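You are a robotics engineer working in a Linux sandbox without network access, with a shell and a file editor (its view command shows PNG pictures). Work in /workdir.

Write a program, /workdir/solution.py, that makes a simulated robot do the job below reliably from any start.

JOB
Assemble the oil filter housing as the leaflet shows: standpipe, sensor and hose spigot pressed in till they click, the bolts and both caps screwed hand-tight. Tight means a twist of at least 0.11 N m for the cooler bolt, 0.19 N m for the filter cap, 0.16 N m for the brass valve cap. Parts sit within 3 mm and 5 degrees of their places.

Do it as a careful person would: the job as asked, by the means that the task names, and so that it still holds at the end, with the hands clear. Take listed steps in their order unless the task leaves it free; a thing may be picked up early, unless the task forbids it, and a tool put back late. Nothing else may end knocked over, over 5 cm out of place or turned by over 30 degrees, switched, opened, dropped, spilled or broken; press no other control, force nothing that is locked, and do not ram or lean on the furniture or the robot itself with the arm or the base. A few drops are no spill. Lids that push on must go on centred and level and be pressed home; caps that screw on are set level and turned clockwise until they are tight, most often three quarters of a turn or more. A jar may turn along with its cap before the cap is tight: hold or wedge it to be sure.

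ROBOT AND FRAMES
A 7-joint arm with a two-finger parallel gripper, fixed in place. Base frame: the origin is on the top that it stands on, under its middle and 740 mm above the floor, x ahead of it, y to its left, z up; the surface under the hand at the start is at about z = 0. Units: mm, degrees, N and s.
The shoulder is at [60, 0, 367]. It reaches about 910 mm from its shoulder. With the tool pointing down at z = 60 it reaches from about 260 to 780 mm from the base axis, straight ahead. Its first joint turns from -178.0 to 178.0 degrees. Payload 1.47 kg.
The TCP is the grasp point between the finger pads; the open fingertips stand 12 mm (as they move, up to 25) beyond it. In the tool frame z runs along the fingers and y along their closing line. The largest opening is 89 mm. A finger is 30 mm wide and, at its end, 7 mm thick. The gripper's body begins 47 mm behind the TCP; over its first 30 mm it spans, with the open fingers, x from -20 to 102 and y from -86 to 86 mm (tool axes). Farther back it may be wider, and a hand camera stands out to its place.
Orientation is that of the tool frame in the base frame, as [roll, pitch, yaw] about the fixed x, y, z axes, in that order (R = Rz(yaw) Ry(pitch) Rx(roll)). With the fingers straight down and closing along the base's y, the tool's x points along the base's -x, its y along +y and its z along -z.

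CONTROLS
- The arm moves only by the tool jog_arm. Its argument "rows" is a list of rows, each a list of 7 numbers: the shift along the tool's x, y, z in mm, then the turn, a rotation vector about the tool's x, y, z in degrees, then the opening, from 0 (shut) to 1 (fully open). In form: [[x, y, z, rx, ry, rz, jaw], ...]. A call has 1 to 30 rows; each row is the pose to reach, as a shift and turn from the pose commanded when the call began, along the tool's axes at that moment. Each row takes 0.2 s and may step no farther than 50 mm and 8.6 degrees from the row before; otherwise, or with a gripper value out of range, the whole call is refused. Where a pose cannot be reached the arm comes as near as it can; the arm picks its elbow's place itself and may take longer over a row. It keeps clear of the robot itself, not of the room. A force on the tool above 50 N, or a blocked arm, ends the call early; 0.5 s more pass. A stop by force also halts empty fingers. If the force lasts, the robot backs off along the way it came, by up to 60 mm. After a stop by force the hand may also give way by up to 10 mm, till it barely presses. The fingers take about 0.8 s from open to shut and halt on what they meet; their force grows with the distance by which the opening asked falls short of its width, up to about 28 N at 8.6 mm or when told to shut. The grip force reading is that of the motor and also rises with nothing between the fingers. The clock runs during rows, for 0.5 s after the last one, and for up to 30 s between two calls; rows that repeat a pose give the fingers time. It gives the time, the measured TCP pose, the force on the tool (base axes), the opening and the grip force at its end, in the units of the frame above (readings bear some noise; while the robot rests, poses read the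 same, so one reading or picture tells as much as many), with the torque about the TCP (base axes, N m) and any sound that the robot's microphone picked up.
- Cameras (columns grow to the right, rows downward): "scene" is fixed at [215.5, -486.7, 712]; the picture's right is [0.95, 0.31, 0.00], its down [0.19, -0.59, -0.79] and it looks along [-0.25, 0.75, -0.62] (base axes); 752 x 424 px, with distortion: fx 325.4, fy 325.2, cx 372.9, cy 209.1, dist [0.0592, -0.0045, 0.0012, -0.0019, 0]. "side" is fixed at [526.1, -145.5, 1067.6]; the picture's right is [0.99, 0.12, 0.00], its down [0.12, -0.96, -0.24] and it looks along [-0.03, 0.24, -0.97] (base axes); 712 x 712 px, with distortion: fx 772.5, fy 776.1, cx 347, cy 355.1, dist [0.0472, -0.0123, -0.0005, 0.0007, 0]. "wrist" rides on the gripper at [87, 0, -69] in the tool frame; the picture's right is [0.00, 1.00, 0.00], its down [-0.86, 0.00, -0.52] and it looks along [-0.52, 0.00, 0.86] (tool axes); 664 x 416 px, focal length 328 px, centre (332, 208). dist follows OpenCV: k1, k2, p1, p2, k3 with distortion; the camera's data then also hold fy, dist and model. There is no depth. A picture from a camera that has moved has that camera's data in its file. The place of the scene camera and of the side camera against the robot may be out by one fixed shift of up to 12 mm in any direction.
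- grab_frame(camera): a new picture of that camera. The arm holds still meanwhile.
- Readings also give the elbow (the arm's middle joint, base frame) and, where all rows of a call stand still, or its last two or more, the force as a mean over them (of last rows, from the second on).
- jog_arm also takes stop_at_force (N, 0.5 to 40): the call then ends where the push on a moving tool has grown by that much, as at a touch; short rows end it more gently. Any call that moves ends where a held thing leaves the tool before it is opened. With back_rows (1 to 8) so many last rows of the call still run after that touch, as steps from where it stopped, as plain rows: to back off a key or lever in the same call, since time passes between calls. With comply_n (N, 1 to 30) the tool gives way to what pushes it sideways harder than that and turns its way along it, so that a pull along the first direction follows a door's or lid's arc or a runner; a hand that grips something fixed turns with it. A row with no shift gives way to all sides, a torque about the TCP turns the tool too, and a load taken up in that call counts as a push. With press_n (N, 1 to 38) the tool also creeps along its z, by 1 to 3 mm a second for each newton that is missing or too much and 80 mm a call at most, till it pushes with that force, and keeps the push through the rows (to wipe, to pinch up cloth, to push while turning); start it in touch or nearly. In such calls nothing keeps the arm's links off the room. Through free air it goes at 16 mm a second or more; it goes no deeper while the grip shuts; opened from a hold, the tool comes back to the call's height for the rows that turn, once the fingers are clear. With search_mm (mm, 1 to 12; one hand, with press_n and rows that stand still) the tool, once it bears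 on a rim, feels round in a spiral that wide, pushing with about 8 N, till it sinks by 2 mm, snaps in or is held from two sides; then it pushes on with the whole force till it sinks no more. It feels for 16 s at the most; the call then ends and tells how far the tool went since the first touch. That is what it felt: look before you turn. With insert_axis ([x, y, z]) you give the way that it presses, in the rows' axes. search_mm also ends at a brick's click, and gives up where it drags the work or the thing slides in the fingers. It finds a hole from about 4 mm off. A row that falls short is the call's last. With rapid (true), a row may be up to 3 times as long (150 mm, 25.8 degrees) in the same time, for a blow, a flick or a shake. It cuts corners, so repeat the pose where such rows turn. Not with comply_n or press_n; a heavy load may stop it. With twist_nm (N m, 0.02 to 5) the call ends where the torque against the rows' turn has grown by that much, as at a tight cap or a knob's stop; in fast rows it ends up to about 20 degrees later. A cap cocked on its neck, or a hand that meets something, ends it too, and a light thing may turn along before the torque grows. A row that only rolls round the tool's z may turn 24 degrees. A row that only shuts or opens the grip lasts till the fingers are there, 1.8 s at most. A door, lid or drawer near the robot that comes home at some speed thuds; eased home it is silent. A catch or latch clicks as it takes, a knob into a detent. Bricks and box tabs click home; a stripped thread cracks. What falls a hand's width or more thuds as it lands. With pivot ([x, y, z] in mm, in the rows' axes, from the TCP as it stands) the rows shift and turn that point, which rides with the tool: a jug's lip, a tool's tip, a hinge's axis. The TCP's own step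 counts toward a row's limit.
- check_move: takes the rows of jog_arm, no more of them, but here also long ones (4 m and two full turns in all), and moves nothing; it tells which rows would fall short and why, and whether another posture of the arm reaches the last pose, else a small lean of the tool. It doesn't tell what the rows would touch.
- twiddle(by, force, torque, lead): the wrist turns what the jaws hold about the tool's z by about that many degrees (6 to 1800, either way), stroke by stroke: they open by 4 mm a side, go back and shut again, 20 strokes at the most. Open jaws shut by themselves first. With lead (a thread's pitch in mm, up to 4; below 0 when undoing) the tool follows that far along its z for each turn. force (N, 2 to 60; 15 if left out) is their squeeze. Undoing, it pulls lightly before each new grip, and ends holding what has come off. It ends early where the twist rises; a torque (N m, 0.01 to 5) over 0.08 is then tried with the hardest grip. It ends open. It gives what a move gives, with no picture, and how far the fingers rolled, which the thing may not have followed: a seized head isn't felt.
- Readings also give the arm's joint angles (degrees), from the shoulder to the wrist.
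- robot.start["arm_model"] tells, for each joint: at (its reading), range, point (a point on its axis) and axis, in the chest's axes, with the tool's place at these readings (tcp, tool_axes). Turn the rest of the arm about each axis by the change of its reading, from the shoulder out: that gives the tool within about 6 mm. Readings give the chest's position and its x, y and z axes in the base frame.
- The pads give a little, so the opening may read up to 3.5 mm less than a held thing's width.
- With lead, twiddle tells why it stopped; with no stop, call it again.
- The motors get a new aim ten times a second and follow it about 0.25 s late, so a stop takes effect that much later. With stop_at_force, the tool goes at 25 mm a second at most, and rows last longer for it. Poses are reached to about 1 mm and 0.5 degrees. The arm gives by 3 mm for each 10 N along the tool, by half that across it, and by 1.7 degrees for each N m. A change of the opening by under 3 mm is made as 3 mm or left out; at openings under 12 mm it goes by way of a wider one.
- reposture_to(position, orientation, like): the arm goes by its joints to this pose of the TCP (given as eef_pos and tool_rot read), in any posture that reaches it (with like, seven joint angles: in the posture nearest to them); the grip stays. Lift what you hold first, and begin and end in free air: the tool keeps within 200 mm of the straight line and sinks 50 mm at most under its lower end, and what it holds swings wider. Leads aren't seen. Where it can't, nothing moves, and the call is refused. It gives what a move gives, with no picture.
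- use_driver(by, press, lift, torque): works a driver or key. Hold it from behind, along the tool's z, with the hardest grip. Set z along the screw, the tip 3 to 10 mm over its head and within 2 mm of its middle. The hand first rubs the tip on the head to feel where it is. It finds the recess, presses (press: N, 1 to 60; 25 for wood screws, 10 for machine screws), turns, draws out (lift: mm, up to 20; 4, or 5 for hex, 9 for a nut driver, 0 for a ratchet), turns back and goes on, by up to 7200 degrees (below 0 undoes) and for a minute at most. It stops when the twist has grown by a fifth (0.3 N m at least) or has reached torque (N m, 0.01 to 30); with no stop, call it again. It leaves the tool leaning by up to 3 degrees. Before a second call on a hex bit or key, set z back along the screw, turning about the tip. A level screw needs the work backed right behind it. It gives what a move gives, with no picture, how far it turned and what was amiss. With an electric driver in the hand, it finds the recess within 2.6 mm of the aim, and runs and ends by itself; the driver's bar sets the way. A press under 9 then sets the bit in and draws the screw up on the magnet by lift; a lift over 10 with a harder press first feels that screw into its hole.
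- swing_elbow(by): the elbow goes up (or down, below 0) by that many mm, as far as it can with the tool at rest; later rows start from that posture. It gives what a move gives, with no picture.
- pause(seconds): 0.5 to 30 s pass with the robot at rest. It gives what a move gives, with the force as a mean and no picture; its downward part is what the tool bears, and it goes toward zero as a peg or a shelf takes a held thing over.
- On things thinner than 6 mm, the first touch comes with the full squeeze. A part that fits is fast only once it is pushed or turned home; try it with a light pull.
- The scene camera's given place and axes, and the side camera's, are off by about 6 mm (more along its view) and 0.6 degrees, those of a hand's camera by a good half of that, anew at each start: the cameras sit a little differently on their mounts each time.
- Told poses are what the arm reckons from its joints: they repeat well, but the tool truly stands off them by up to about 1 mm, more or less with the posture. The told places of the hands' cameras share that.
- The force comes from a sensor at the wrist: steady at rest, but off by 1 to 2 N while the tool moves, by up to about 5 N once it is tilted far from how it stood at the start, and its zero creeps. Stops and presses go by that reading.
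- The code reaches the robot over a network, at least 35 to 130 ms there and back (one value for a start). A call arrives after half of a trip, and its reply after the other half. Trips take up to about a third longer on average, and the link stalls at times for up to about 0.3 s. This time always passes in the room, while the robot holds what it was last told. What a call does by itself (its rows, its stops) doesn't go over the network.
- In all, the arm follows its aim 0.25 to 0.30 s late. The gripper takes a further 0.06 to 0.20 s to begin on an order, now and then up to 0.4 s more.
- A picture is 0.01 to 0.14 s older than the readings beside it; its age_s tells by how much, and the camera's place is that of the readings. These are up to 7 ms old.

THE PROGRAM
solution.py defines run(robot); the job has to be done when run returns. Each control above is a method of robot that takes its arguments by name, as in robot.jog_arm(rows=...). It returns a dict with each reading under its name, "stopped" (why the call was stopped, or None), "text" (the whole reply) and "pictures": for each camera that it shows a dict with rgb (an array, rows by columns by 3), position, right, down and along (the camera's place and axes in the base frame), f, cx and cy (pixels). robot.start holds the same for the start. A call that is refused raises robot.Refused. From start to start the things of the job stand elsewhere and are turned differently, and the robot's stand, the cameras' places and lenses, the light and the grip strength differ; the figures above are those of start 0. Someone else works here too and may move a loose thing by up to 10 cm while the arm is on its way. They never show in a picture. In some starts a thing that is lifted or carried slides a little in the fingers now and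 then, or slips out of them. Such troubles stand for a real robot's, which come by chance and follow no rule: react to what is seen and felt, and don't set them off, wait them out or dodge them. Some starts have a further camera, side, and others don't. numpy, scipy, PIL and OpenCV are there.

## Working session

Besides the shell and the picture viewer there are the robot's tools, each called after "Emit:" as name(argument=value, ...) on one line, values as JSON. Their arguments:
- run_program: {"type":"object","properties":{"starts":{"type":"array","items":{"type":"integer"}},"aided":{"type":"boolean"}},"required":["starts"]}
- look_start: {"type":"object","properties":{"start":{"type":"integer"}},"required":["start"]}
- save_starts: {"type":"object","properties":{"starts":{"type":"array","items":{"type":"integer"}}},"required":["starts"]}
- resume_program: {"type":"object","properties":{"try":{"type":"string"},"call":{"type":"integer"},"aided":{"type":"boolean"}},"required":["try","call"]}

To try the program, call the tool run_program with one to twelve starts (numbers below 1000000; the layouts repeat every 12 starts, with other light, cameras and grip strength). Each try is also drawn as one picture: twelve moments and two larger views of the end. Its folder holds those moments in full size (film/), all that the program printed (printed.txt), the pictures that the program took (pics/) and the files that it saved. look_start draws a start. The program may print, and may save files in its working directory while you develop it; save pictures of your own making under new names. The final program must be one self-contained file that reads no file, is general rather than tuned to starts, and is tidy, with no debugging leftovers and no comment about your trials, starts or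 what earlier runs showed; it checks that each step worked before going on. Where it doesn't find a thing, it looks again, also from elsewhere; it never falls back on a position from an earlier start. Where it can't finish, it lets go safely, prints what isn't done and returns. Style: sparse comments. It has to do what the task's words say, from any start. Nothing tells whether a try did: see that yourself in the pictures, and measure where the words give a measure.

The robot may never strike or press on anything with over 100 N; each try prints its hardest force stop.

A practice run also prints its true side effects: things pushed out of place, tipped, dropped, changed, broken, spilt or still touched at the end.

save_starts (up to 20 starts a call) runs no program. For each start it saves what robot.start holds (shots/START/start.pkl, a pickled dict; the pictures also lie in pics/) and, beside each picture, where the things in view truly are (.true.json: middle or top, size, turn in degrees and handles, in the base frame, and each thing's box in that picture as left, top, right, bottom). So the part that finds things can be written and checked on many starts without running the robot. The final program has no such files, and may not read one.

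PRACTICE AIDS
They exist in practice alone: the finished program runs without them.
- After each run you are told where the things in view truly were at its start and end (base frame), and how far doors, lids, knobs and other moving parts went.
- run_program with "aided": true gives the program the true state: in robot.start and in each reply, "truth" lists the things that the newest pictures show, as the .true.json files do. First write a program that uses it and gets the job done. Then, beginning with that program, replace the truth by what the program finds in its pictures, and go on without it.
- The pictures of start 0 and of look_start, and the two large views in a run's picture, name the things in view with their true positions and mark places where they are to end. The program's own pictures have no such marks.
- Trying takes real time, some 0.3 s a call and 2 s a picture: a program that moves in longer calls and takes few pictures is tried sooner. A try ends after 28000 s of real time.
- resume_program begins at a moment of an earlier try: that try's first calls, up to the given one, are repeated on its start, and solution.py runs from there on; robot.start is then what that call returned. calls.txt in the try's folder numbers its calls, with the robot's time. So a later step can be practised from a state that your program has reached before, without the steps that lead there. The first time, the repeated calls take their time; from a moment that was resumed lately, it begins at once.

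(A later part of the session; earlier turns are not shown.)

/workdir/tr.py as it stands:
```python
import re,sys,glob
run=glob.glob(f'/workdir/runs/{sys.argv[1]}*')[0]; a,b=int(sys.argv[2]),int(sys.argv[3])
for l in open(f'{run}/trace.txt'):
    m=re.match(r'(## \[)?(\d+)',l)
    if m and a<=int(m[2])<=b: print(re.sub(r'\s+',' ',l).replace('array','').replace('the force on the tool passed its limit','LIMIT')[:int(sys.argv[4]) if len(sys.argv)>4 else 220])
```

Emit:
run_program(starts=[60,61,62,63,64,65,66,67,68,69,70,71], aided=true)

```text
start 60: the program ran to its end; ended at 2387 s after 1017 calls; force stops 0; side effects: none; picture: runs/029_start60/film.png
truly, at the start (base frame, mm): large orange seal middle [649.0, 110.0, 33.0], turned 8.0 degrees; small green seal middle [756.0, 125.0, 33.0], turned 8.0 degrees; small green seal middle [809.0, 133.0, 33.0], turned 8.0 degrees; large orange seal middle [703.0, 118.0, 33.0], turned 8.0 degrees; new oil cooler middle [436.0, -46.0, 24.0], turned -153.0 degrees; oil filter middle [257.0, 327.0, 36.0], turned -23.0 degrees; valve piston middle [635.0, 213.0, 35.0], turned 8.0 degrees; valve spring middle [795.0, 236.0, 31.0], turned 8.0 degrees; cooler bolt middle [603.0, 10.0, 9.0], turned 128.0 degrees; cooler bolt middle [736.0, 36.0, 9.0], turned 68.0 degrees; cooler bolt middle [417.0, 267.0, 9.0], turned -37.0 degrees; cooler bolt middle [652.0, 353.0, 9.0], turned -141.0 degrees; white standpipe middle [353.0, 300.0, 13.0], turned 8.0 degrees; filter cap middle [179.0, 198.0, 31.0], turned 58.0 degrees; brass valve cap middle [734.0, 280.0, 48.0], turned 8.0 degrees; oil pressure sensor middle [588.0, 204.0, 11.0], turned 115.0 degrees
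truly, at the end (base frame, mm): large orange seal middle [424.0, 165.0, 45.0], turned 90.0 degrees; small green seal middle [487.0, 165.0, 45.0], turned -46.0 degrees; small green seal middle [423.0, 205.0, 45.0], turned 23.0 degrees; large orange seal middle [488.0, 205.0, 45.0], turned 123.0 degrees; new oil cooler middle [455.0, 185.0, 68.0], turned 180.0 degrees; oil filter middle [310.0, 185.0, 84.0], turned 1.0 degrees; valve piston middle [366.0, 117.0, 58.0], turned -52.0 degrees; valve spring middle [366.0, 116.0, 74.0], turned 152.0 degrees; cooler bolt middle [389.0, 213.0, 51.0], turned 69.0 degrees; cooler bolt middle [389.0, 157.0, 51.0], turned -125.0 degrees; cooler bolt middle [521.0, 157.0, 51.0], turned -29.0 degrees; cooler bolt middle [521.0, 213.0, 51.0], turned -31.0 degrees; white standpipe middle [310.0, 185.0, 76.0], turned -103.0 degrees; filter cap middle [310.0, 185.0, 104.0], turned -30.0 degrees; brass valve cap middle [366.0, 117.0, 66.0], turned 127.0 degrees; oil pressure sensor middle [436.0, 117.0, 51.0], turned 99.0 degrees
leaflet score 0.69
The oil filter housing is assembled.

start 61: the program ran to its end; ended at 2301 s after 977 calls; force stops 0; side effects: none; picture: runs/029_start61/film.png
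truly, at the start (base frame, mm): large orange seal middle [262.0, -505.0, 33.0], turned -90.0 degrees; small green seal middle [263.0, -613.0, 33.0], turned -90.0 degrees; small green seal middle [263.0, -667.0, 33.0], turned -90.0 degrees; large orange seal middle [262.0, -559.0, 33.0], turned -90.0 degrees; new oil cooler middle [178.0, -9.0, 24.0], turned -92.0 degrees; oil filter middle [385.0, -47.0, 36.0], turned -147.0 degrees; valve piston middle [366.0, -504.0, 35.0], turned -90.0 degrees; valve spring middle [367.0, -666.0, 31.0], turned -90.0 degrees; cooler bolt middle [39.0, -682.0, 9.0], turned -70.0 degrees; cooler bolt middle [189.0, -669.0, 9.0], turned -54.0 degrees; cooler bolt middle [89.0, -437.0, 9.0], turned 44.0 degrees; cooler bolt middle [378.0, -397.0, 9.0], turned -79.0 degrees; white standpipe middle [128.0, -344.0, 13.0], turned -20.0 degrees; filter cap middle [558.0, -82.0, 31.0], turned 180.0 degrees; brass valve cap middle [419.0, -612.0, 48.0], turned -90.0 degrees; oil pressure sensor middle [403.0, -317.0, 11.0], turned 81.0 degrees
truly, at the end (base frame, mm): large orange seal middle [265.0, -323.0, 45.0], turned -30.0 degrees; small green seal middle [265.0, -387.0, 45.0], turned -29.0 degrees; small green seal middle [305.0, -323.0, 45.0], turned 159.0 degrees; large orange seal middle [306.0, -387.0, 45.0], turned -90.0 degrees; new oil cooler middle [285.0, -355.0, 68.0], turned -90.0 degrees; oil filter middle [285.0, -210.0, 84.0], turned 167.0 degrees; valve piston middle [217.0, -266.0, 58.0], turned -150.0 degrees; valve spring middle [218.0, -265.0, 74.0], turned 146.0 degrees; cooler bolt middle [257.0, -289.0, 51.0], turned 172.0 degrees; cooler bolt middle [257.0, -421.0, 51.0], turned -143.0 degrees; cooler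 bolt middle [313.0, -421.0, 51.0], turned -170.0 degrees; cooler bolt middle [313.0, -289.0, 51.0], turned 38.0 degrees; white standpipe middle [285.0, -210.0, 76.0], turned -117.0 degrees; filter cap middle [285.0, -210.0, 104.0], turned 33.0 degrees; brass valve cap middle [217.0, -266.0, 66.0], turned 67.0 degrees; oil pressure sensor middle [217.0, -336.0, 51.0], turned -135.0 degrees
leaflet score 0.67
green seal: the fingers did not close on the part
bolt: there is no way to the seat with this grip
The oil filter housing is assembled.

start 62: the program ran to its end; ended at 2457 s after 1107 calls; force stops 0; side effects: none; picture: runs/029_start62/film.png
truly, at the start (base frame, mm): large orange seal middle [383.0, 203.0, 33.0], turned -180.0 degrees; small green seal middle [275.0, 203.0, 33.0], turned 180.0 degrees; small green seal middle [221.0, 203.0, 33.0], turned 180.0 degrees; large orange seal middle [329.0, 203.0, 33.0], turned -180.0 degrees; new oil cooler middle [864.0, 232.0, 24.0], turned -145.0 degrees; oil filter middle [839.0, -56.0, 36.0], turned 135.0 degrees; valve piston middle [383.0, 99.0, 35.0], turned 180.0 degrees; valve spring middle [221.0, 99.0, 31.0], turned 180.0 degrees; cooler bolt middle [401.0, 278.0, 9.0], turned 139.0 degrees; cooler bolt middle [277.0, 257.0, 9.0], turned -5.0 degrees; cooler bolt middle [514.0, 273.0, 9.0], turned 80.0 degrees; cooler bolt middle [409.0, -33.0, 9.0], turned 67.0 degrees; white standpipe middle [431.0, 109.0, 13.0], turned 153.0 degrees; filter cap middle [741.0, 2.0, 31.0], turned -9.0 degrees; brass valve cap middle [275.0, 47.0, 48.0], turned -180.0 degrees; oil pressure sensor middle [622.0, -35.0, 11.0], turned -71.0 degrees
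truly, at the end (base frame, mm): large orange seal middle [577.0, 135.0, 45.0], turned -146.0 degrees; small green seal middle [513.0, 135.0, 45.0], turned -66.0 degrees; small green seal middle [577.0, 95.0, 45.0], turned -62.0 degrees; large orange seal middle [514.0, 95.0, 45.0], turned 60.0 degrees; new oil cooler middle [545.0, 115.0, 68.0], turned 0.0 degrees; oil filter middle [690.0, 115.0, 84.0], turned 150.0 degrees; valve piston middle [634.0, 183.0, 58.0], turned -119.0 degrees; valve spring middle [633.0, 182.0, 74.0], turned 171.0 degrees; cooler bolt middle [611.0, 143.0, 51.0], turned 114.0 degrees; cooler bolt middle [479.0, 87.0, 51.0], turned 108.0 degrees; cooler bolt middle [611.0, 87.0, 51.0], turned 53.0 degrees; cooler bolt middle [479.0, 143.0, 51.0], turned 52.0 degrees; white standpipe middle [690.0, 115.0, 76.0], turned 96.0 degrees; filter cap middle [690.0, 115.0, 104.0], turned -138.0 degrees; brass valve cap middle [634.0, 183.0, 66.0], turned -104.0 degrees; oil pressure sensor middle [564.0, 183.0, 51.0], turned -130.0 degrees
leaflet score 0.71
cooler: the part did not go into its seat
cooler: the part did not go into its seat
  route: reposture_to was refused: it found no way there; nothing moved
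The oil filter housing is assembled.

start 63: the program ran to its end; ended at 2443 s after 1020 calls; force stops 0; side effects: none; picture: runs/029_start63/film.png
truly, at the start (base frame, mm): large orange seal middle [505.0, -271.0, 33.0], turned -42.0 degrees; small green seal middle [585.0, -343.0, 33.0], turned -42.0 degrees; small green seal middle [625.0, -379.0, 33.0], turned -42.0 degrees; large orange seal middle [545.0, -307.0, 33.0], turned -42.0 degrees; new oil cooler middle [236.0, -126.0, 24.0], turned -45.0 degrees; oil filter middle [440.0, 8.0, 36.0], turned 48.0 degrees; valve piston middle [575.0, -194.0, 35.0], turned -42.0 degrees; valve spring middle [695.0, -302.0, 31.0], turned -42.0 degrees; cooler bolt middle [533.0, -437.0, 9.0], turned 108.0 degrees; cooler bolt middle [577.0, -61.0, 9.0], turned -25.0 degrees; cooler bolt middle [364.0, -323.0, 9.0], turned -131.0 degrees; cooler bolt middle [751.0, -388.0, 9.0], turned 4.0 degrees; white standpipe middle [755.0, -195.0, 13.0], turned -162.0 degrees; filter cap middle [222.0, 192.0, 31.0], turned -108.0 degrees; brass valve cap middle [690.0, -227.0, 48.0], turned -42.0 degrees; oil pressure sensor middle [512.0, -103.0, 19.0], turned 139.0 degrees
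truly, at the end (base frame, mm): large orange seal middle [490.0, -129.0, 45.0], turned 122.0 degrees; small green seal middle [462.0, -157.0, 45.0], turned -165.0 degrees; small green seal middle [444.0, -84.0, 45.0], turned -61.0 degrees; large orange seal middle [416.0, -112.0, 45.0], turned -89.0 degrees; new oil cooler middle [453.0, -120.0, 68.0], turned -45.0 degrees; oil filter middle [350.0, -18.0, 84.0], turned -31.0 degrees; valve piston middle [342.0, -105.0, 58.0], turned 117.0 degrees; valve spring middle [342.0, -106.0, 74.0], turned 28.0 degrees; cooler bolt middle [386.0, -93.0, 51.0], turned -110.0 degrees; cooler bolt middle [519.0, -147.0, 51.0], turned -97.0 degrees; cooler bolt middle [426.0, -54.0, 51.0], turned 86.0 degrees; cooler bolt middle [479.0, -187.0, 51.0], turned -110.0 degrees; white standpipe middle [350.0, -18.0, 76.0], turned -101.0 degrees; filter cap middle [350.0, -18.0, 104.0], turned -47.0 degrees; brass valve cap middle [342.0, -105.0, 66.0], turned 24.0 degrees; oil pressure sensor middle [391.0, -155.0, 51.0], turned 175.0 degrees
leaflet score 0.68
  route: reposture_to was refused: it found no way there; nothing moved
The oil filter housing is assembled.

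start 64: the program ran to its end; ended at 2686 s after 1147 calls; force stops 0; side effects: none; picture: runs/029_start64/film.png
truly, at the start (base frame, mm): large orange seal middle [596.0, 158.0, 33.0], turned -6.0 degrees; small green seal middle [703.0, 147.0, 33.0], turned -6.0 degrees; small green seal middle [757.0, 141.0, 33.0], turned -6.0 degrees; large orange seal middle [650.0, 153.0, 33.0], turned -6.0 degrees; new oil cooler middle [236.0, 376.0, 24.0], turned -12.0 degrees; oil filter middle [371.0, 359.0, 36.0], turned -16.0 degrees; valve piston middle [607.0, 262.0, 35.0], turned -6.0 degrees; valve spring middle [768.0, 244.0, 31.0], turned -6.0 degrees; cooler bolt middle [480.0, 293.0, 17.0], turned 145.0 degrees; cooler bolt middle [570.0, -13.0, 9.0], turned 88.0 degrees; cooler bolt middle [660.0, 441.0, 9.0], turned -30.0 degrees; cooler bolt middle [836.0, 230.0, 9.0], turned -107.0 degrees; white standpipe middle [608.0, 59.0, 13.0], turned 91.0 degrees; filter cap middle [297.0, 92.0, 31.0], turned 30.0 degrees; brass valve cap middle [720.0, 302.0, 48.0], turned -6.0 degrees; oil pressure sensor middle [442.0, 312.0, 11.0], turned 43.0 degrees
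truly, at the end (base frame, mm): large orange seal middle [487.0, 255.0, 45.0], turned 157.0 degrees; small green seal middle [423.0, 255.0, 45.0], turned -37.0 degrees; small green seal middle [441.0, 309.0, 7.0], turned -16.0 degrees; large orange seal middle [423.0, 215.0, 45.0], turned -60.0 degrees; new oil cooler middle [455.0, 235.0, 68.0], turned 0.0 degrees; oil filter middle [310.0, 235.0, 84.0], turned -118.0 degrees; valve piston middle [366.0, 167.0, 58.0], turned -89.0 degrees; valve spring middle [367.0, 167.0, 74.0], turned 116.0 degrees; cooler bolt middle [521.0, 207.0, 51.0], turned 142.0 degrees; cooler bolt middle [389.0, 263.0, 51.0], turned -55.0 degrees; cooler bolt middle [521.0, 263.0, 51.0], turned -28.0 degrees; cooler bolt middle [389.0, 207.0, 51.0], turned -44.0 degrees; white standpipe middle [310.0, 235.0, 76.0], turned -54.0 degrees; filter cap middle [310.0, 235.0, 104.0], turned -33.0 degrees; brass valve cap middle [366.0, 167.0, 66.0], turned -100.0 degrees; oil pressure sensor middle [436.0, 167.0, 51.0], turned -68.0 degrees
leaflet score 0.58
cooler: the part did not go into its seat
bolt: the part is not seen where it was
  route: the spigot slipped out of the fingers
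spigot: the spigot slipped out of the fingers
The oil filter housing is assembled.

start 65: the program ran to its end; ended at 2300 s after 959 calls; force stops 0; side effects: none; picture: runs/029_start65/film.png
truly, at the start (base frame, mm): large orange seal middle [517.0, 197.0, 33.0], turned 0.0 degrees; small green seal middle [625.0, 197.0, 33.0], turned 0.0 degrees; small green seal middle [679.0, 197.0, 33.0], turned 0.0 degrees; large orange seal middle [571.0, 197.0, 33.0], turned 0.0 degrees; new oil cooler middle [-43.0, 356.0, 24.0], turned 145.0 degrees; oil filter middle [361.0, 421.0, 36.0], turned -143.0 degrees; valve piston middle [517.0, 301.0, 35.0], turned 0.0 degrees; valve spring middle [679.0, 301.0, 31.0], turned 0.0 degrees; cooler bolt middle [512.0, 134.0, 7.0], turned 81.0 degrees; cooler bolt middle [291.0, 129.0, 9.0], turned 172.0 degrees; cooler bolt middle [473.0, 415.0, 9.0], turned 97.0 degrees; cooler bolt middle [551.0, 426.0, 9.0], turned -143.0 degrees; white standpipe middle [498.0, 88.0, 13.0], turned -171.0 degrees; filter cap middle [223.0, 378.0, 31.0], turned 144.0 degrees; brass valve cap middle [625.0, 353.0, 48.0], turned 0.0 degrees; oil pressure sensor middle [716.0, 148.0, 11.0], turned 83.0 degrees
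truly, at the end (base frame, mm): large orange seal middle [387.0, 305.0, 45.0], turned 66.0 degrees; small green seal middle [323.0, 305.0, 45.0], turned -117.0 degrees; small green seal middle [387.0, 265.0, 45.0], turned -136.0 degrees; large orange seal middle [324.0, 265.0, 45.0], turned 0.0 degrees; new oil cooler middle [355.0, 285.0, 68.0], turned 180.0 degrees; oil filter middle [210.0, 285.0, 84.0], turned -135.0 degrees; valve piston middle [266.0, 217.0, 58.0], turned 120.0 degrees; valve spring middle [267.0, 217.0, 74.0], turned 176.0 degrees; cooler bolt middle [289.0, 313.0, 51.0], turned 9.0 degrees; cooler bolt middle [421.0, 313.0, 51.0], turned -21.0 degrees; cooler bolt middle [289.0, 257.0, 51.0], turned -109.0 degrees; cooler bolt middle [421.0, 257.0, 51.0], turned -35.0 degrees; white standpipe middle [210.0, 285.0, 76.0], turned -71.0 degrees; filter cap middle [210.0, 285.0, 104.0], turned -5.0 degrees; brass valve cap middle [266.0, 217.0, 66.0], turned 161.0 degrees; oil pressure sensor middle [336.0, 217.0, 51.0], turned -14.0 degrees
leaflet score 0.7
green seal: the part is not seen where it was
The oil filter housing is assembled.

start 66: the program ran to its end; ended at 2328 s after 981 calls; force stops 0; side effects: none; picture: runs/029_start66/film.png
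truly, at the start (base frame, mm): large orange seal middle [470.0, -262.0, 33.0], turned -45.0 degrees; small green seal middle [546.0, -338.0, 33.0], turned -45.0 degrees; small green seal middle [584.0, -376.0, 33.0], turned -45.0 degrees; large orange seal middle [508.0, -300.0, 33.0], turned -45.0 degrees; new oil cooler middle [167.0, -145.0, 24.0], turned -152.0 degrees; oil filter middle [247.0, 110.0, 36.0], turned 81.0 degrees; valve piston middle [543.0, -188.0, 35.0], turned -45.0 degrees; valve spring middle [658.0, -303.0, 31.0], turned -45.0 degrees; cooler bolt middle [537.0, -41.0, 9.0], turned 169.0 degrees; cooler bolt middle [345.0, -266.0, 9.0], turned 8.0 degrees; cooler bolt middle [603.0, -65.0, 9.0], turned -45.0 degrees; cooler bolt middle [571.0, -498.0, 9.0], turned 166.0 degrees; white standpipe middle [402.0, -248.0, 13.0], turned -76.0 degrees; filter cap middle [225.0, 330.0, 31.0], turned 97.0 degrees; brass valve cap middle [656.0, -228.0, 48.0], turned -45.0 degrees; oil pressure sensor middle [441.0, 53.0, 11.0], turned -59.0 degrees
truly, at the end (base frame, mm): large orange seal middle [381.0, -76.0, 45.0], turned -39.0 degrees; small green seal middle [409.0, -48.0, 45.0], turned -113.0 degrees; small green seal middle [426.0, -122.0, 45.0], turned 171.0 degrees; large orange seal middle [454.0, -93.0, 45.0], turned -37.0 degrees; new oil cooler middle [417.0, -85.0, 68.0], turned -45.0 degrees; oil filter middle [315.0, 17.0, 84.0], turned 81.0 degrees; valve piston middle [306.0, -70.0, 58.0], turned -73.0 degrees; valve spring middle [306.0, -70.0, 74.0], turned -130.0 degrees; cooler bolt middle [444.0, -151.0, 51.0], turned -104.0 degrees; cooler bolt middle [390.0, -18.0, 51.0], turned 27.0 degrees; cooler bolt middle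 [484.0, -112.0, 51.0], turned -55.0 degrees; cooler bolt middle [351.0, -58.0, 51.0], turned -88.0 degrees; white standpipe middle [315.0, 18.0, 76.0], turned 119.0 degrees; filter cap middle [315.0, 18.0, 104.0], turned -125.0 degrees; brass valve cap middle [306.0, -70.0, 66.0], turned 100.0 degrees; oil pressure sensor middle [356.0, -120.0, 51.0], turned -93.0 degrees
leaflet score 0.69
  route: reposture_to was refused: it found no way there; nothing moved
The oil filter housing is assembled.

start 67: the program ran to its end; ended at 2450 s after 1046 calls; force stops 0; side effects: none; picture: runs/029_start67/film.png
truly, at the start (base frame, mm): large orange seal middle [576.0, 100.0, 33.0], turned 0.0 degrees; small green seal middle [684.0, 100.0, 33.0], turned 0.0 degrees; small green seal middle [738.0, 100.0, 33.0], turned 0.0 degrees; large orange seal middle [630.0, 100.0, 33.0], turned 0.0 degrees; new oil cooler middle [290.0, -49.0, 24.0], turned 89.0 degrees; oil filter middle [118.0, 305.0, 36.0], turned 154.0 degrees; valve piston middle [576.0, 204.0, 35.0], turned 0.0 degrees; valve spring middle [738.0, 204.0, 31.0], turned 0.0 degrees; cooler bolt middle [640.0, -69.0, 9.0], turned 106.0 degrees; cooler bolt middle [683.0, 383.0, 9.0], turned -29.0 degrees; cooler bolt middle [522.0, 135.0, 7.0], turned 14.0 degrees; cooler bolt middle [504.0, 178.0, 11.0], turned -10.0 degrees; white standpipe middle [823.0, 192.0, 13.0], turned -31.0 degrees; filter cap middle [5.0, 394.0, 31.0], turned 11.0 degrees; brass valve cap middle [684.0, 256.0, 48.0], turned 0.0 degrees; oil pressure sensor middle [469.0, 265.0, 11.0], turned 106.0 degrees
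truly, at the end (base frame, mm): large orange seal middle [437.0, 205.0, 45.0], turned 51.0 degrees; small green seal middle [437.0, 165.0, 45.0], turned -166.0 degrees; small green seal middle [373.0, 205.0, 45.0], turned 54.0 degrees; large orange seal middle [374.0, 165.0, 45.0], turned 150.0 degrees; new oil cooler middle [405.0, 185.0, 68.0], turned 0.0 degrees; oil filter middle [260.0, 184.0, 84.0], turned 102.0 degrees; valve piston middle [316.0, 117.0, 58.0], turned 56.0 degrees; valve spring middle [315.0, 116.0, 74.0], turned -65.0 degrees; cooler bolt middle [339.0, 213.0, 51.0], turned -66.0 degrees; cooler bolt middle [471.0, 213.0, 51.0], turned -10.0 degrees; cooler bolt middle [339.0, 157.0, 51.0], turned -87.0 degrees; cooler bolt middle [471.0, 157.0, 51.0], turned -71.0 degrees; white standpipe middle [260.0, 185.0, 76.0], turned -18.0 degrees; filter cap middle [260.0, 185.0, 104.0], turned -27.0 degrees; brass valve cap middle [316.0, 117.0, 66.0], turned -135.0 degrees; oil pressure sensor middle [386.0, 117.0, 51.0], turned -31.0 degrees
leaflet score 0.68
  route: the bolt slipped out of the fingers
bolt: the bolt slipped out of the fingers
The oil filter housing is assembled.

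start 68: the program ran to its end; ended at 2886 s after 1811 calls; force stops 0; side effects: oh seal on the floor; picture: runs/029_start68/film.png
truly, at the start (base frame, mm): large orange seal middle [226.0, 434.0, 33.0], turned 45.0 degrees; small green seal middle [303.0, 511.0, 33.0], turned 45.0 degrees; small green seal middle [341.0, 549.0, 33.0], turned 45.0 degrees; large orange seal middle [264.0, 472.0, 33.0], turned 45.0 degrees; new oil cooler middle [-239.0, 90.0, 24.0], turned -121.0 degrees; oil filter middle [-71.0, 443.0, 36.0], turned 72.0 degrees; valve piston middle [153.0, 508.0, 35.0], turned 45.0 degrees; valve spring middle [267.0, 622.0, 31.0], turned 45.0 degrees; cooler bolt middle [226.0, 257.0, 9.0], turned 79.0 degrees; cooler bolt middle [116.0, 647.0, 9.0], turned -91.0 degrees; cooler bolt middle [394.0, 586.0, 9.0], turned -163.0 degrees; cooler bolt middle [464.0, 577.0, 9.0], turned -113.0 degrees; white standpipe middle [302.0, 688.0, 13.0], turned -72.0 degrees; filter cap middle [-213.0, 305.0, 31.0], turned 97.0 degrees; brass valve cap middle [192.0, 621.0, 48.0], turned 45.0 degrees; oil pressure sensor middle [254.0, 301.0, 11.0], turned 106.0 degrees
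truly, at the end (base frame, mm): large orange seal middle [-475.0, 486.0, -733.0], turned 43.0 degrees; small green seal middle [303.0, 511.0, 33.0], turned 45.0 degrees; small green seal middle [341.0, 549.0, 33.0], turned 45.0 degrees; large orange seal middle [41.0, 345.0, 45.0], turned 59.0 degrees; new oil cooler middle [-239.0, 90.0, 24.0], turned -121.0 degrees; oil filter middle [-71.0, 443.0, 36.0], turned 72.0 degrees; valve piston middle [153.0, 508.0, 35.0], turned 45.0 degrees; valve spring middle [267.0, 622.0, 31.0], turned 45.0 degrees; cooler bolt middle [226.0, 257.0, 9.0], turned 79.0 degrees; cooler bolt middle [116.0, 647.0, 9.0], turned -91.0 degrees; cooler bolt middle [394.0, 586.0, 9.0], turned -163.0 degrees; cooler bolt middle [464.0, 577.0, 9.0], turned -113.0 degrees; white standpipe middle [302.0, 688.0, 13.0], turned -72.0 degrees; filter cap middle [-213.0, 305.0, 31.0], turned 97.0 degrees; brass valve cap middle [192.0, 621.0, 48.0], turned 45.0 degrees; oil pressure sensor middle [254.0, 301.0, 11.0], turned 106.0 degrees
as refused: it found no way there; nothing moved
  route: reposture_to was refused: it found no way there; nothing moved
  route: reposture_to was refused: it found no way there; nothing moved
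  route: reposture_to was refused: it found no way there; nothing moved
  route: reposture_to was refused: it found no way there; nothing moved
  route: reposture_to was refused: it found no way there; nothing moved
  route: reposture_to was refused: it found no way there; nothing moved
  route: reposture_to was refused: it found no way there; nothing moved
  route: reposture_to was refused: it found no way there; nothing moved
  route: reposture_to was refused: it found no way there; nothing moved
  route: reposture_to was refused: it found no way there; nothing moved
  route: reposture_to was refused: it found no way there; nothing moved
  route: reposture_to was refused: it found no way there; nothing moved
  route: reposture_to was refused: it found no way there; nothing moved
  route: reposture_to was refused: it found no way there; nothing moved
orange seal: no orange seal was found
  route: reposture_to was refused: it found no way there; nothing moved
  route: reposture_to was refused: it found no way there; nothing moved
  route: reposture_to was refused: it found no way there; nothing moved
  route: reposture_to was refused: it found no way there; nothing moved
  route: the arm was stopped on its way: the held thing left the tool; the commanded pose is now the measured one
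  route: reposture_to was refused: it found no way there; nothing moved
  route: reposture_to was refused: it found no way there; nothing moved
orange seal: no orange seal was found
  route: reposture_to was refused: it found no way there; nothing moved
  route: reposture_to was refused: it found no way there; nothing moved
orange seal: no orange seal was found
  route: reposture_to was refused: it found no way there; nothing moved
  route: reposture_to was refused: it found no way there; nothing moved
  route: reposture_to was refused: it found no way there; nothing moved
  route: reposture_to was refused: it found no way there; nothing moved
  route: reposture_to was refused: it found no way there; nothing moved
  route: reposture_to was refused: it found no way there; nothing moved
orange seal: no orange seal was found
Stopped: the orange seal could not be fitted. Not done: orange seal, green seal, cooler, bolt, sensor, spigot, standpipe, piston, spring, brass cap, filter, filter cap.

start 69: the program ran to its end; ended at 2580 s after 1129 calls; force stops 0; side effects: none; picture: runs/029_start69/film.png
truly, at the start (base frame, mm): large orange seal middle [567.0, 197.0, 33.0], turned 0.0 degrees; small green seal middle [675.0, 197.0, 33.0], turned 0.0 degrees; small green seal middle [729.0, 197.0, 33.0], turned 0.0 degrees; large orange seal middle [621.0, 197.0, 33.0], turned 0.0 degrees; new oil cooler middle [63.0, 274.0, 24.0], turned 24.0 degrees; oil filter middle [352.0, 101.0, 36.0], turned -106.0 degrees; valve piston middle [567.0, 301.0, 35.0], turned 0.0 degrees; valve spring middle [729.0, 301.0, 31.0], turned 0.0 degrees; cooler bolt middle [341.0, 173.0, 9.0], turned -90.0 degrees; cooler bolt middle [607.0, 546.0, 9.0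], turned 51.0 degrees; cooler bolt middle [718.0, 137.0, 9.0], turned 24.0 degrees; cooler bolt middle [381.0, 412.0, 9.0], turned 47.0 degrees; white standpipe middle [521.0, 262.0, 13.0], turned 179.0 degrees; filter cap middle [255.0, 376.0, 31.0], turned -93.0 degrees; brass valve cap middle [675.0, 353.0, 48.0], turned 0.0 degrees; oil pressure sensor middle [810.0, 261.0, 11.0], turned 133.0 degrees
truly, at the end (base frame, mm): large orange seal middle [373.0, 265.0, 45.0], turned 129.0 degrees; small green seal middle [437.0, 265.0, 45.0], turned 113.0 degrees; small green seal middle [373.0, 305.0, 45.0], turned -5.0 degrees; large orange seal middle [437.0, 305.0, 45.0], turned -76.0 degrees; new oil cooler middle [405.0, 285.0, 68.0], turned -180.0 degrees; oil filter middle [260.0, 285.0, 84.0], turned 172.0 degrees; valve piston middle [316.0, 217.0, 58.0], turned -155.0 degrees; valve spring middle [314.0, 216.0, 74.0], turned -123.0 degrees; cooler bolt middle [471.0, 313.0, 51.0], turned -82.0 degrees; cooler bolt middle [471.0, 257.0, 51.0], turned -45.0 degrees; cooler bolt middle [339.0, 313.0, 51.0], turned -60.0 degrees; cooler bolt middle [339.0, 257.0, 51.0], turned -92.0 degrees; white standpipe middle [260.0, 285.0, 76.0], turned -61.0 degrees; filter cap middle [260.0, 285.0, 104.0], turned -10.0 degrees; brass valve cap middle [316.0, 217.0, 66.0], turned -28.0 degrees; oil pressure sensor middle [386.0, 217.0, 51.0], turned -58.0 degrees
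leaflet score 0.61
brass cap: the brass cap slipped out of the fingers
filter cap: the filter cap slipped out of the fingers
filter cap: the part did not screw down
The oil filter housing is assembled.

start 70: the program ran to its end; ended at 2568 s after 1072 calls; force stops 0; side effects: none; picture: runs/029_start70/film.png
truly, at the start (base frame, mm): large orange seal middle [417.0, 197.0, 33.0], turned 0.0 degrees; small green seal middle [525.0, 197.0, 33.0], turned 0.0 degrees; small green seal middle [579.0, 197.0, 33.0], turned 0.0 degrees; large orange seal middle [471.0, 197.0, 33.0], turned 0.0 degrees; new oil cooler middle [14.0, 393.0, 24.0], turned 3.0 degrees; oil filter middle [226.0, 415.0, 36.0], turned -45.0 degrees; valve piston middle [417.0, 301.0, 35.0], turned 0.0 degrees; valve spring middle [579.0, 301.0, 31.0], turned 0.0 degrees; cooler bolt middle [216.0, 366.0, 9.0], turned -84.0 degrees; cooler bolt middle [564.0, 110.0, 9.0], turned -155.0 degrees; cooler bolt middle [529.0, 440.0, 9.0], turned 31.0 degrees; cooler bolt middle [655.0, 324.0, 9.0], turned 123.0 degrees; white standpipe middle [359.0, 365.0, 13.0], turned 54.0 degrees; filter cap middle [-160.0, 391.0, 31.0], turned -33.0 degrees; brass valve cap middle [525.0, 353.0, 48.0], turned 0.0 degrees; oil pressure sensor middle [666.0, 241.0, 11.0], turned 177.0 degrees
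truly, at the end (base frame, mm): large orange seal middle [223.0, 265.0, 45.0], turned 137.0 degrees; small green seal middle [223.0, 305.0, 45.0], turned -144.0 degrees; small green seal middle [287.0, 265.0, 45.0], turned -129.0 degrees; large orange seal middle [287.0, 305.0, 45.0], turned 149.0 degrees; new oil cooler middle [255.0, 285.0, 68.0], turned 180.0 degrees; oil filter middle [111.0, 285.0, 84.0], turned -52.0 degrees; valve piston middle [166.0, 217.0, 58.0], turned -71.0 degrees; valve spring middle [166.0, 216.0, 74.0], turned -67.0 degrees; cooler bolt middle [321.0, 257.0, 51.0], turned -169.0 degrees; cooler bolt middle [189.0, 313.0, 51.0], turned 160.0 degrees; cooler bolt middle [321.0, 313.0, 51.0], turned -29.0 degrees; cooler bolt middle [189.0, 257.0, 51.0], turned -64.0 degrees; white standpipe middle [110.0, 285.0, 76.0], turned 54.0 degrees; filter cap middle [110.0, 285.0, 104.0], turned 52.0 degrees; brass valve cap middle [166.0, 217.0, 66.0], turned 53.0 degrees; oil pressure sensor middle [236.0, 217.0, 51.0], turned -31.0 degrees
leaflet score 0.62
cooler: the part did not go into its seat
  route: reposture_to was refused: it found no way there; nothing moved
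  route: reposture_to was refused: it found no way there; nothing moved
The oil filter housing is assembled.

start 71: the program ran to its end; ended at 2746 s after 1213 calls; force stops 0; side effects: none; picture: runs/029_start71/film.png
truly, at the start (base frame, mm): large orange seal middle [628.0, 79.0, 33.0], turned 0.0 degrees; small green seal middle [736.0, 79.0, 33.0], turned 0.0 degrees; small green seal middle [790.0, 78.0, 33.0], turned 0.0 degrees; large orange seal middle [682.0, 79.0, 33.0], turned 0.0 degrees; new oil cooler middle [209.0, 113.0, 24.0], turned 27.0 degrees; oil filter middle [248.0, 257.0, 36.0], turned 21.0 degrees; valve piston middle [628.0, 183.0, 35.0], turned 0.0 degrees; valve spring middle [790.0, 182.0, 31.0], turned 0.0 degrees; cooler bolt middle [369.0, 186.0, 17.0], turned 171.0 degrees; cooler bolt middle [865.0, 129.0, 9.0], turned -120.0 degrees; cooler bolt middle [475.0, 315.0, 9.0], turned -101.0 degrees; cooler bolt middle [751.0, 358.0, 9.0], turned -112.0 degrees; white standpipe middle [747.0, -17.0, 13.0], turned 70.0 degrees; filter cap middle [52.0, 308.0, 31.0], turned 25.0 degrees; brass valve cap middle [736.0, 235.0, 48.0], turned 0.0 degrees; oil pressure sensor middle [761.0, 27.0, 11.0], turned -55.0 degrees
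truly, at the end (base frame, mm): large orange seal middle [474.0, 215.0, 45.0], turned -150.0 degrees; small green seal middle [538.0, 215.0, 45.0], turned 150.0 degrees; small green seal middle [473.0, 255.0, 45.0], turned 15.0 degrees; large orange seal middle [537.0, 255.0, 45.0], turned -39.0 degrees; new oil cooler middle [505.0, 235.0, 68.0], turned 0.0 degrees; oil filter middle [360.0, 235.0, 84.0], turned -91.0 degrees; valve piston middle [416.0, 167.0, 58.0], turned -171.0 degrees; valve spring middle [415.0, 167.0, 74.0], turned -7.0 degrees; cooler bolt middle [439.0, 207.0, 51.0], turned 21.0 degrees; cooler bolt middle [571.0, 207.0, 51.0], turned -125.0 degrees; cooler bolt middle [439.0, 263.0, 51.0], turned -100.0 degrees; cooler bolt middle [571.0, 263.0, 51.0], turned -99.0 degrees; white standpipe middle [360.0, 235.0, 76.0], turned -128.0 degrees; filter cap middle [360.0, 235.0, 104.0], turned -30.0 degrees; brass valve cap middle [416.0, 167.0, 66.0], turned 37.0 degrees; oil pressure sensor middle [486.0, 167.0, 51.0], turned -71.0 degrees
leaflet score 0.65
The oil filter housing is assembled.
```

```bash
cd /workdir
grep '^##' runs/029_start64/trace.txt | grep -v 'examined\|found' | cut -c1-190 | sed -n '1,62p'
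```

```text
## [19] calibration [-2.17 -2.07 -6.68 -0.11  0.5  -0.21  1.03  1.26 -0.75  0.25] 5 0.25 0.19
## [19] calibration [-2.16 -2.07 -6.68 -0.11  0.49 -0.21  0.   -0.   -0.75 -0.  ] 5 0.25 0.19
## [21] station [455.29 235.11   0.  ] -0.007726845247598132 rack 1.0
## [53] PLAN orange seal -1.1 lean 0 to [-32. -20.  41.] 
## [58] confirm orange seal 0.93 [0.61 0.29 0.  ] 0.0
## [62] shut 17.2 of 21 8.4 [ 0.5 -0.2  1.3] at [ 0.62  0.05 -0.28]
## [65] lifted 17.2 [ 0.3 -0.2 -0.1]
## [69] in hand [-0.5  0.   0.6  1.7] [0.92 0.25] [0.92 0.25] <truth [-1.5, 0.6, -0.9] tilt 0>
## [71] inserted orange seal short -0.0 foot [-31.23 -20.44  41.2 ] [ 1.2 -1.7  1.8]
## [81] top 2.9
## [85] pinch 13.6
## [95] bear 50.4:5/2 50.3:10/4 50.3:14/5 49.8:16/4 49.4:15/3 48.8:18/4 48.1:20/4 47.4:21/3 46.5:21/3 45.2:20/1 
## [100] top -0.3
## [103] FITTED orange seal <truth [-0.3, -0.1, 0.0] tilt 0> t 185.6
## [103] PLAN orange seal -1.1 lean 0 to [32. 20. 41.] 
## [108] confirm orange seal 0.93 [-0.62 -0.04  0.  ] 0.0
## [112] shut 17.2 of 21 8.0 [ 0.  -0.3  0.8] at [0.33 0.62 0.03]
## [115] lifted 17.2 [ 0.2 -0.2  0.2]
## [121] in hand [-0.1 -0.2  0.2 -0.1] [0.77 0.25] [0.8  0.25] <truth [-0.5, 0.6, -0.2] tilt 0>
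## [123] inserted orange seal short 1.7 foot [33.15 19.78 42.7 ] [ 0.  -0.8  0.8]
## [133] top 3.5
## [137] pinch 13.6
## [150] bear 50.6:5/2 50.6:9/4 50.4:12/4 50.3:14/5 50.1:17/5 49.0:16/4 48.7:17/4 48.6:19/3 48.1:20/3 47.4:20/2 46.4:20/3 45.6:20/1 44.2:20/1 
## [154] top 0.6
## [157] FITTED orange seal <truth [-0.3, -0.1, 1.0] tilt 7> t 267.8
## [157] PLAN green seal -1.6 lean 0 to [ 32. -20.  41.] 
## [162] confirm green seal 0.91 [-0.49  0.12  0.  ] 0.0
## [166] shut 15.2 of 17 9.0 [ 0.4 -0.4  0. ] at [0.15 0.06 0.1 ]
## [169] lifted 15.2 [ 0.  -0.3  0.3]
## [174] in hand [-0.7 -0.   1.2  0.9] [0.93 0.25] [0.95 0.25] <truth [-0.9, 1.2, -0.3] tilt 0>
## [176] inserted green seal short 1.9 foot [ 32.45 -20.32  42.9 ] [ 0.2 -0.6  0.1]
## [186] top 4.8
## [190] pinch 12.8
## [203] bear 51.9:5/1 51.8:9/2 51.8:13/3 51.5:17/4 51.5:17/3 51.4:20/4 51.4:21/4 51.2:22/3 51.0:24/4 47.3:19/0 46.9:21/1 45.7:21/1 44.6:21/1 
## [208] top -1.9
## [211] FITTED green seal <truth [-1.3, -4.1, 56.0] tilt 17> t 350.7
## [211] PLAN green seal -1.6 lean 0 to [-32.  20.  41.] 
## [216] confirm green seal 0.93 [ 0.63 -0.5   0.  ] 0.0
## [220] shut 15.2 of 17 8.8 [ 0.2 -0.5  0.7] at [ 0.36 -0.55  0.2 ]
## [223] lifted 15.2 [ 0.4 -0.2  0.4]
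## [228] in hand [-0.7 -0.   0.9  0.6] [0.93 0.24] [0.95 0.24] <truth [-1.3, 0.3, -0.4] tilt 0>
## [230] inserted green seal short 2.4 foot [-31.01  19.65  43.4 ] [ 0.3 -1.   0.7]
## [240] top 2.7
## [244] pinch 12.8
## [254] bear 49.7:5/2 49.7:9/4 49.5:13/4 49.1:14/3 48.4:15/3 47.8:18/5 47.8:19/4 46.9:20/3 46.4:21/2 44.4:20/2 
## [259] top -0.2
## [262] FITTED green seal <truth [-0.3, -0.1, 0.0] tilt 0> t 426.3
## [264] inspected cooler 0.92 [ 0.42 -0.12  0.  ] rise 90 <truth [0.4, -0.5, 0.5] tilt 0>
## [264] PLAN cooler -4.6 lean 0 to [ 0.   0.  43.7] 
## [268] confirm cooler 0.89 [ 0.91 -0.46  0.  ] 0.1
## [272] shut 56.8 of 57 27.2 [ 0.5 -1.2  0.3] at [0.25 0.45 0.41]
## [275] lifted 56.8 [ 0.  -0.3 -4.1]
## [280] in hand [-0.1 -0.2 -0.2  0.3] [0.71 0.67] [0.64 0.68] <truth [-0.5, 0.5, 0.6] tilt 0>
## [282] inserted cooler short 7.2 foot [ 0.02 -0.19 50.9 ] [-0.4 -0.7 -4.2]
## [316] searched 8.3 [-2.26  0.91 52.  ] [-0.4 -0.9 -2.4] stopped in row 5: the force on the tool changed by as much as was asked; the commanded pose now lies on the row's line, as far alon
## [319] TROUBLE cooler the part did not go into its seat
## [328] put down 0.2 [437.17   0.14  24.9 ] 0.3980536116242276
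## [330] inspected cooler 0.95 [ 0.31  0.66 -0.  ] rise 90 <truth [-0.5, 0.2, 0.5] tilt 0>
## [330] PLAN cooler -4.6 lean 0 to [ 0.   0.  43.7] 
## [334] confirm cooler 0.85 [ 0.1  -0.33 -0.  ] 0.0
## [338] shut 56.8 of 57 27.5 [ 0.5 -0.7  0.7] at [-0.45 -0.56 -0.29]
## [341] lifted 56.8 [ 0.4 -0.4 -4.5]
```

```bash
cd /workdir && grep '^##' runs/029_start68/trace.txt | grep -v 'examined\|found' | cut -c1-190 | sed -n '1,25p'; head -12 runs/029_start68/printed.txt
```

```text
## [17] calibration [-0.51 -2.7   4.05 -0.1   0.2  -0.14  0.26  2.7  -0.    0.07] 5 0.26 0.19
## [17] calibration [-0.66 -2.84  4.07 -0.14  0.24 -0.15 -0.01  0.   -0.01  0.03] 5 0.26 0.2
## [19] station [ 49.47 382.55   0.  ] 45.03304445350733 rack 1.0
## [135] PLAN orange seal -1.1 lean 0 to [-32. -20.  41.] 
## [141] confirm orange seal 0.88 [-0.46 -0.26  0.  ] 0.0
## [145] shut 16.4 of 21 9.2 [-0.1  0.3  0.3] at [ 0.07 -0.03  0.02]
## [148] lifted 16.4 [0.  0.3 0. ]
## [149] TROUBLE orange seal the orange seal slipped out of the fingers
## [152] seat orange seal 0.14 [ 0.63  0.97 -0.  ]
## [152] seat orange seal 0.03 [-0.2  -0.59 -0.  ]
## [152] PLAN orange seal -1.1 lean 0 to [-32. -20.  41.] 
## [157] confirm orange seal 0.84 [-0.91 -0.93  0.  ] 0.0
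## [161] shut 17.1 of 21 10.4 [0.  0.4 0.3] at [0.14 0.13 0.42]
## [164] lifted 17.1 [0.3 0.3 0.1]
## [168] in hand [-0.6  0.   0.6  1.4] [0.83 0.25] [0.83 0.25] <truth [0.2, -1.3, -0.3] tilt 0>
## [170] inserted orange seal short 1.1 foot [-32.07 -19.7   42.11] [-0.2  0.3  0.4]
## [180] top 4.8
## [184] pinch 13.9
## [193] bear 51.1:5/0 49.3:6/0 49.3:11/2 47.8:12/2 47.4:15/2 46.9:16/1 46.9:17/2 45.8:20/3 45.2:20/2 
## [198] top 0.6
## [201] FITTED orange seal <truth [-0.0, -0.8, 0.0] tilt 0> t 384.8
## [201] PLAN orange seal -1.1 lean 0 to [32. 20. 41.] 
## [205] confirm orange seal 0.62 [ 0.6   0.88 -0.  ] 0.0
## [209] shut 16.7 of 21 9.9 [0.1 0.3 0.3] at [ 0.15 -0.05 -0.38]
## [212] lifted 16.7 [0.  0.4 0.2]
leaflet score 0.69
  route: the orange seal slipped out of the fingers
orange seal: the orange seal slipped out of the fingers
orange seal: the part did not go home
orange seal: the part did not go home
orange seal: the fingers did not close on the part
orange seal: the part did not go home
  route: reposture_to was refused: it found no way there; nothing moved
  route: reposture_to was refused: it found no way there; nothing moved
  route: reposture_to was refused: it found no way there; nothing moved
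  route: reposture_to was refused: it found no way there; nothing moved
orange seal: no orange seal was found
```

```bash
cd /workdir && python3 tr.py 029_start64 203 212 230; echo; grep '^##' runs/029_start68/trace.txt | grep -v 'examined' | cut -c1-190 | awk -F'[][]' '$2>=212 && $2<420' | head -70
```

```text
203 339.9 w371 jog_arm (([-0.17, 0.21, 1.3 , 0. , 0. , 0. , 0. ]), 3) {} p [487.3 215.4 69.5] F [-0.7 -0.1 20.6] M [0.05, -0.02, 0.01] gap 12.4 27.8 mean force: [-0.59, -0.13, 20.61] 
## [203] bear 51.9:5/1 51.8:9/2 51.8:13/3 51.5:17/4 51.5:17/3 51.4:20/4 51.4:21/4 51.2:22/3 51.0:24/4 47.3:19/0 46.9:21/1 45.7:21/1 44.6:21/1 
204 340.9 w372 jog_arm (([ 0.42, -0.92, 1.21, 0. , 0. , 0. , 0. ]), 2) {} p [487.4 215.5 68.8] F [-2.1 -2.4 23.3] M [0.04, 0.09, 0.03] gap 12.4 27.5 
205 343.1 w374 jog_arm (([0. , 0. , 0. , 0. , 0. , 0. , 0.28]), 3) {} p [487.2 215.3 68.9] F [ 0. -0.6 0.5] M [0.07, 0.02, 0.0] gap 24.8 0.0 mean force: [0.08, -0.65, 0.66] 
206 344.6 w375 jog_arm (([ 0.31, 0.08, -17.5 , 0. , 0. , 0. , 0.28]), 4) {} p [482. 212.7 73.2] F [ 0.1 -0.1 -0.2] M [0.12, -0.05, 0.01] gap 24.8 0.3 
207 346.3 w376 jog_arm (([0., 0., 0., 0., 0., 0., 0.]), 3) {} p [483.3 214.5 74.4] F [1.8 2.6 0.6] M [0.1, -0.03, 0.02] gap 12.8 27.0 mean force: [1.37, 1.9, 0.49] 
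208 347.7 w377 jog_arm (([ 2.52, -5.24, 0.44, 0. , 0. , 0. , 0. ]), 7) {'stop_at_force': 3.0} p [483.5 214.6 74.4] F [-0.8 2. 2.5] M [0.09, 0.01, 0.02] gap 12.8 27.9 stopped in row 4: the force on the tool changed by as much as wa
## [208] top -1.9 
209 348.6 w378 jog_arm (([-0.02, -0.03, -5.68, 0. , 0. , 0. , 0. ]), 1) {} p [483.5 213.1 78.3] F [-0.3 0.4 0.1] M [0.09, -0.05, 0.01] gap 12.8 27.4 
210 349.6 w379 jog_arm (([ -0.07, -0.1 , -20. , 0. , 0. , 0. , 0. ]), 2) {} p [483.8 212.9 98.8] F [-0.6 -0.5 -0.1] M [0.06, -0.08, 0.0] gap 12.8 28.2 
211 350.7 w380 jog_arm (([ -0.1 , -0.16, -30. , 0. , 0. , 0. , 0. ]), 2) {} p [483.3 213.1 129. ] F [-0.2 -0.3 -0.1] M [0.05, -0.02, 0.01] gap 12.8 27.9 
## [211] FITTED green seal <truth [-1.3, -4.1, 56.0] tilt 17> t 350.7 
## [211] PLAN green seal -1.6 lean 0 to [-32. 20. 41.] 
212 352.8 w381 jog_arm (([0. , 0. , 0. , 0. , 0. , 0. , 0.71]), 3) {} p [483.5 213.2 128.9] F [-0.4 -0.5 -0.1] M [0.07, -0.06, 0.0] gap 62.8 0.2 mean force: [-0.28, -0.32, -0.07] 

## [212] lifted 16.7 [0.  0.4 0.2]
## [216] in hand [0.3 0.  0.4 0.3] [0.23 0.22] [0.29 0.23] <truth [-0.8, 0.7, 3.1] tilt 58>
## [218] inserted orange seal short -0.0 foot [32.25 19.51 41.3 ] [0.3 0.5 0.3]
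## [228] top 10.2
## [230] TROUBLE orange seal the part did not go home
## [232] inspected orange seal 0.82 [1.13 0.26 0.  ] rise 90 <truth [0.9, 0.4, 3.0] tilt 62>
## [238] top 10.3
## [240] TROUBLE orange seal the part did not go home
## [242] inspected orange seal 0.82 [1.09 0.09 0.  ] rise 90 <truth [1.0, 0.6, 3.0] tilt 63>
## [246] confirm orange seal 0.55 [ 1.92 -0.52  0.  ] 0.0
## [250] shut 13.9 of 21 1.4 [ 0.  -0.4  1.5] at [ 0.07 -0.13  0.52]
## [254] TROUBLE orange seal the fingers did not close on the part
## [256] seat orange seal 0.82 [-0.92 -0.33  0.  ]
## [256] found orange seal 0.82 1 [ 57.01 419.    48.  ] <truth [1.0, 0.0, 1.0] tilt 90>
## [262] top 7.5
## [266] pinch 8.7
## [277] bear 54.3:6/1 54.3:11/3 54.3:15/4 54.2:19/4 54.1:20/4 54.1:23/5 54.0:24/4 53.9:25/3 51.5:22/0 51.5:25/1 51.5:30/3 
## [281] top -2.6
## [284] TROUBLE orange seal the part did not go home
## [288] inspected orange seal 0.09 [ 0.83 -0.54 -0.  ] rise 90 <truth [-17.8, -73.8, -3.0] tilt 0>
## [290] seat orange seal 0.1 [-0.45  0.22 -0.  ]
## [293] seat orange seal 0.07 [-0.42  0.22 -0.  ]
## [295] seat orange seal 0.07 [-0.42  0.22 -0.  ]
```

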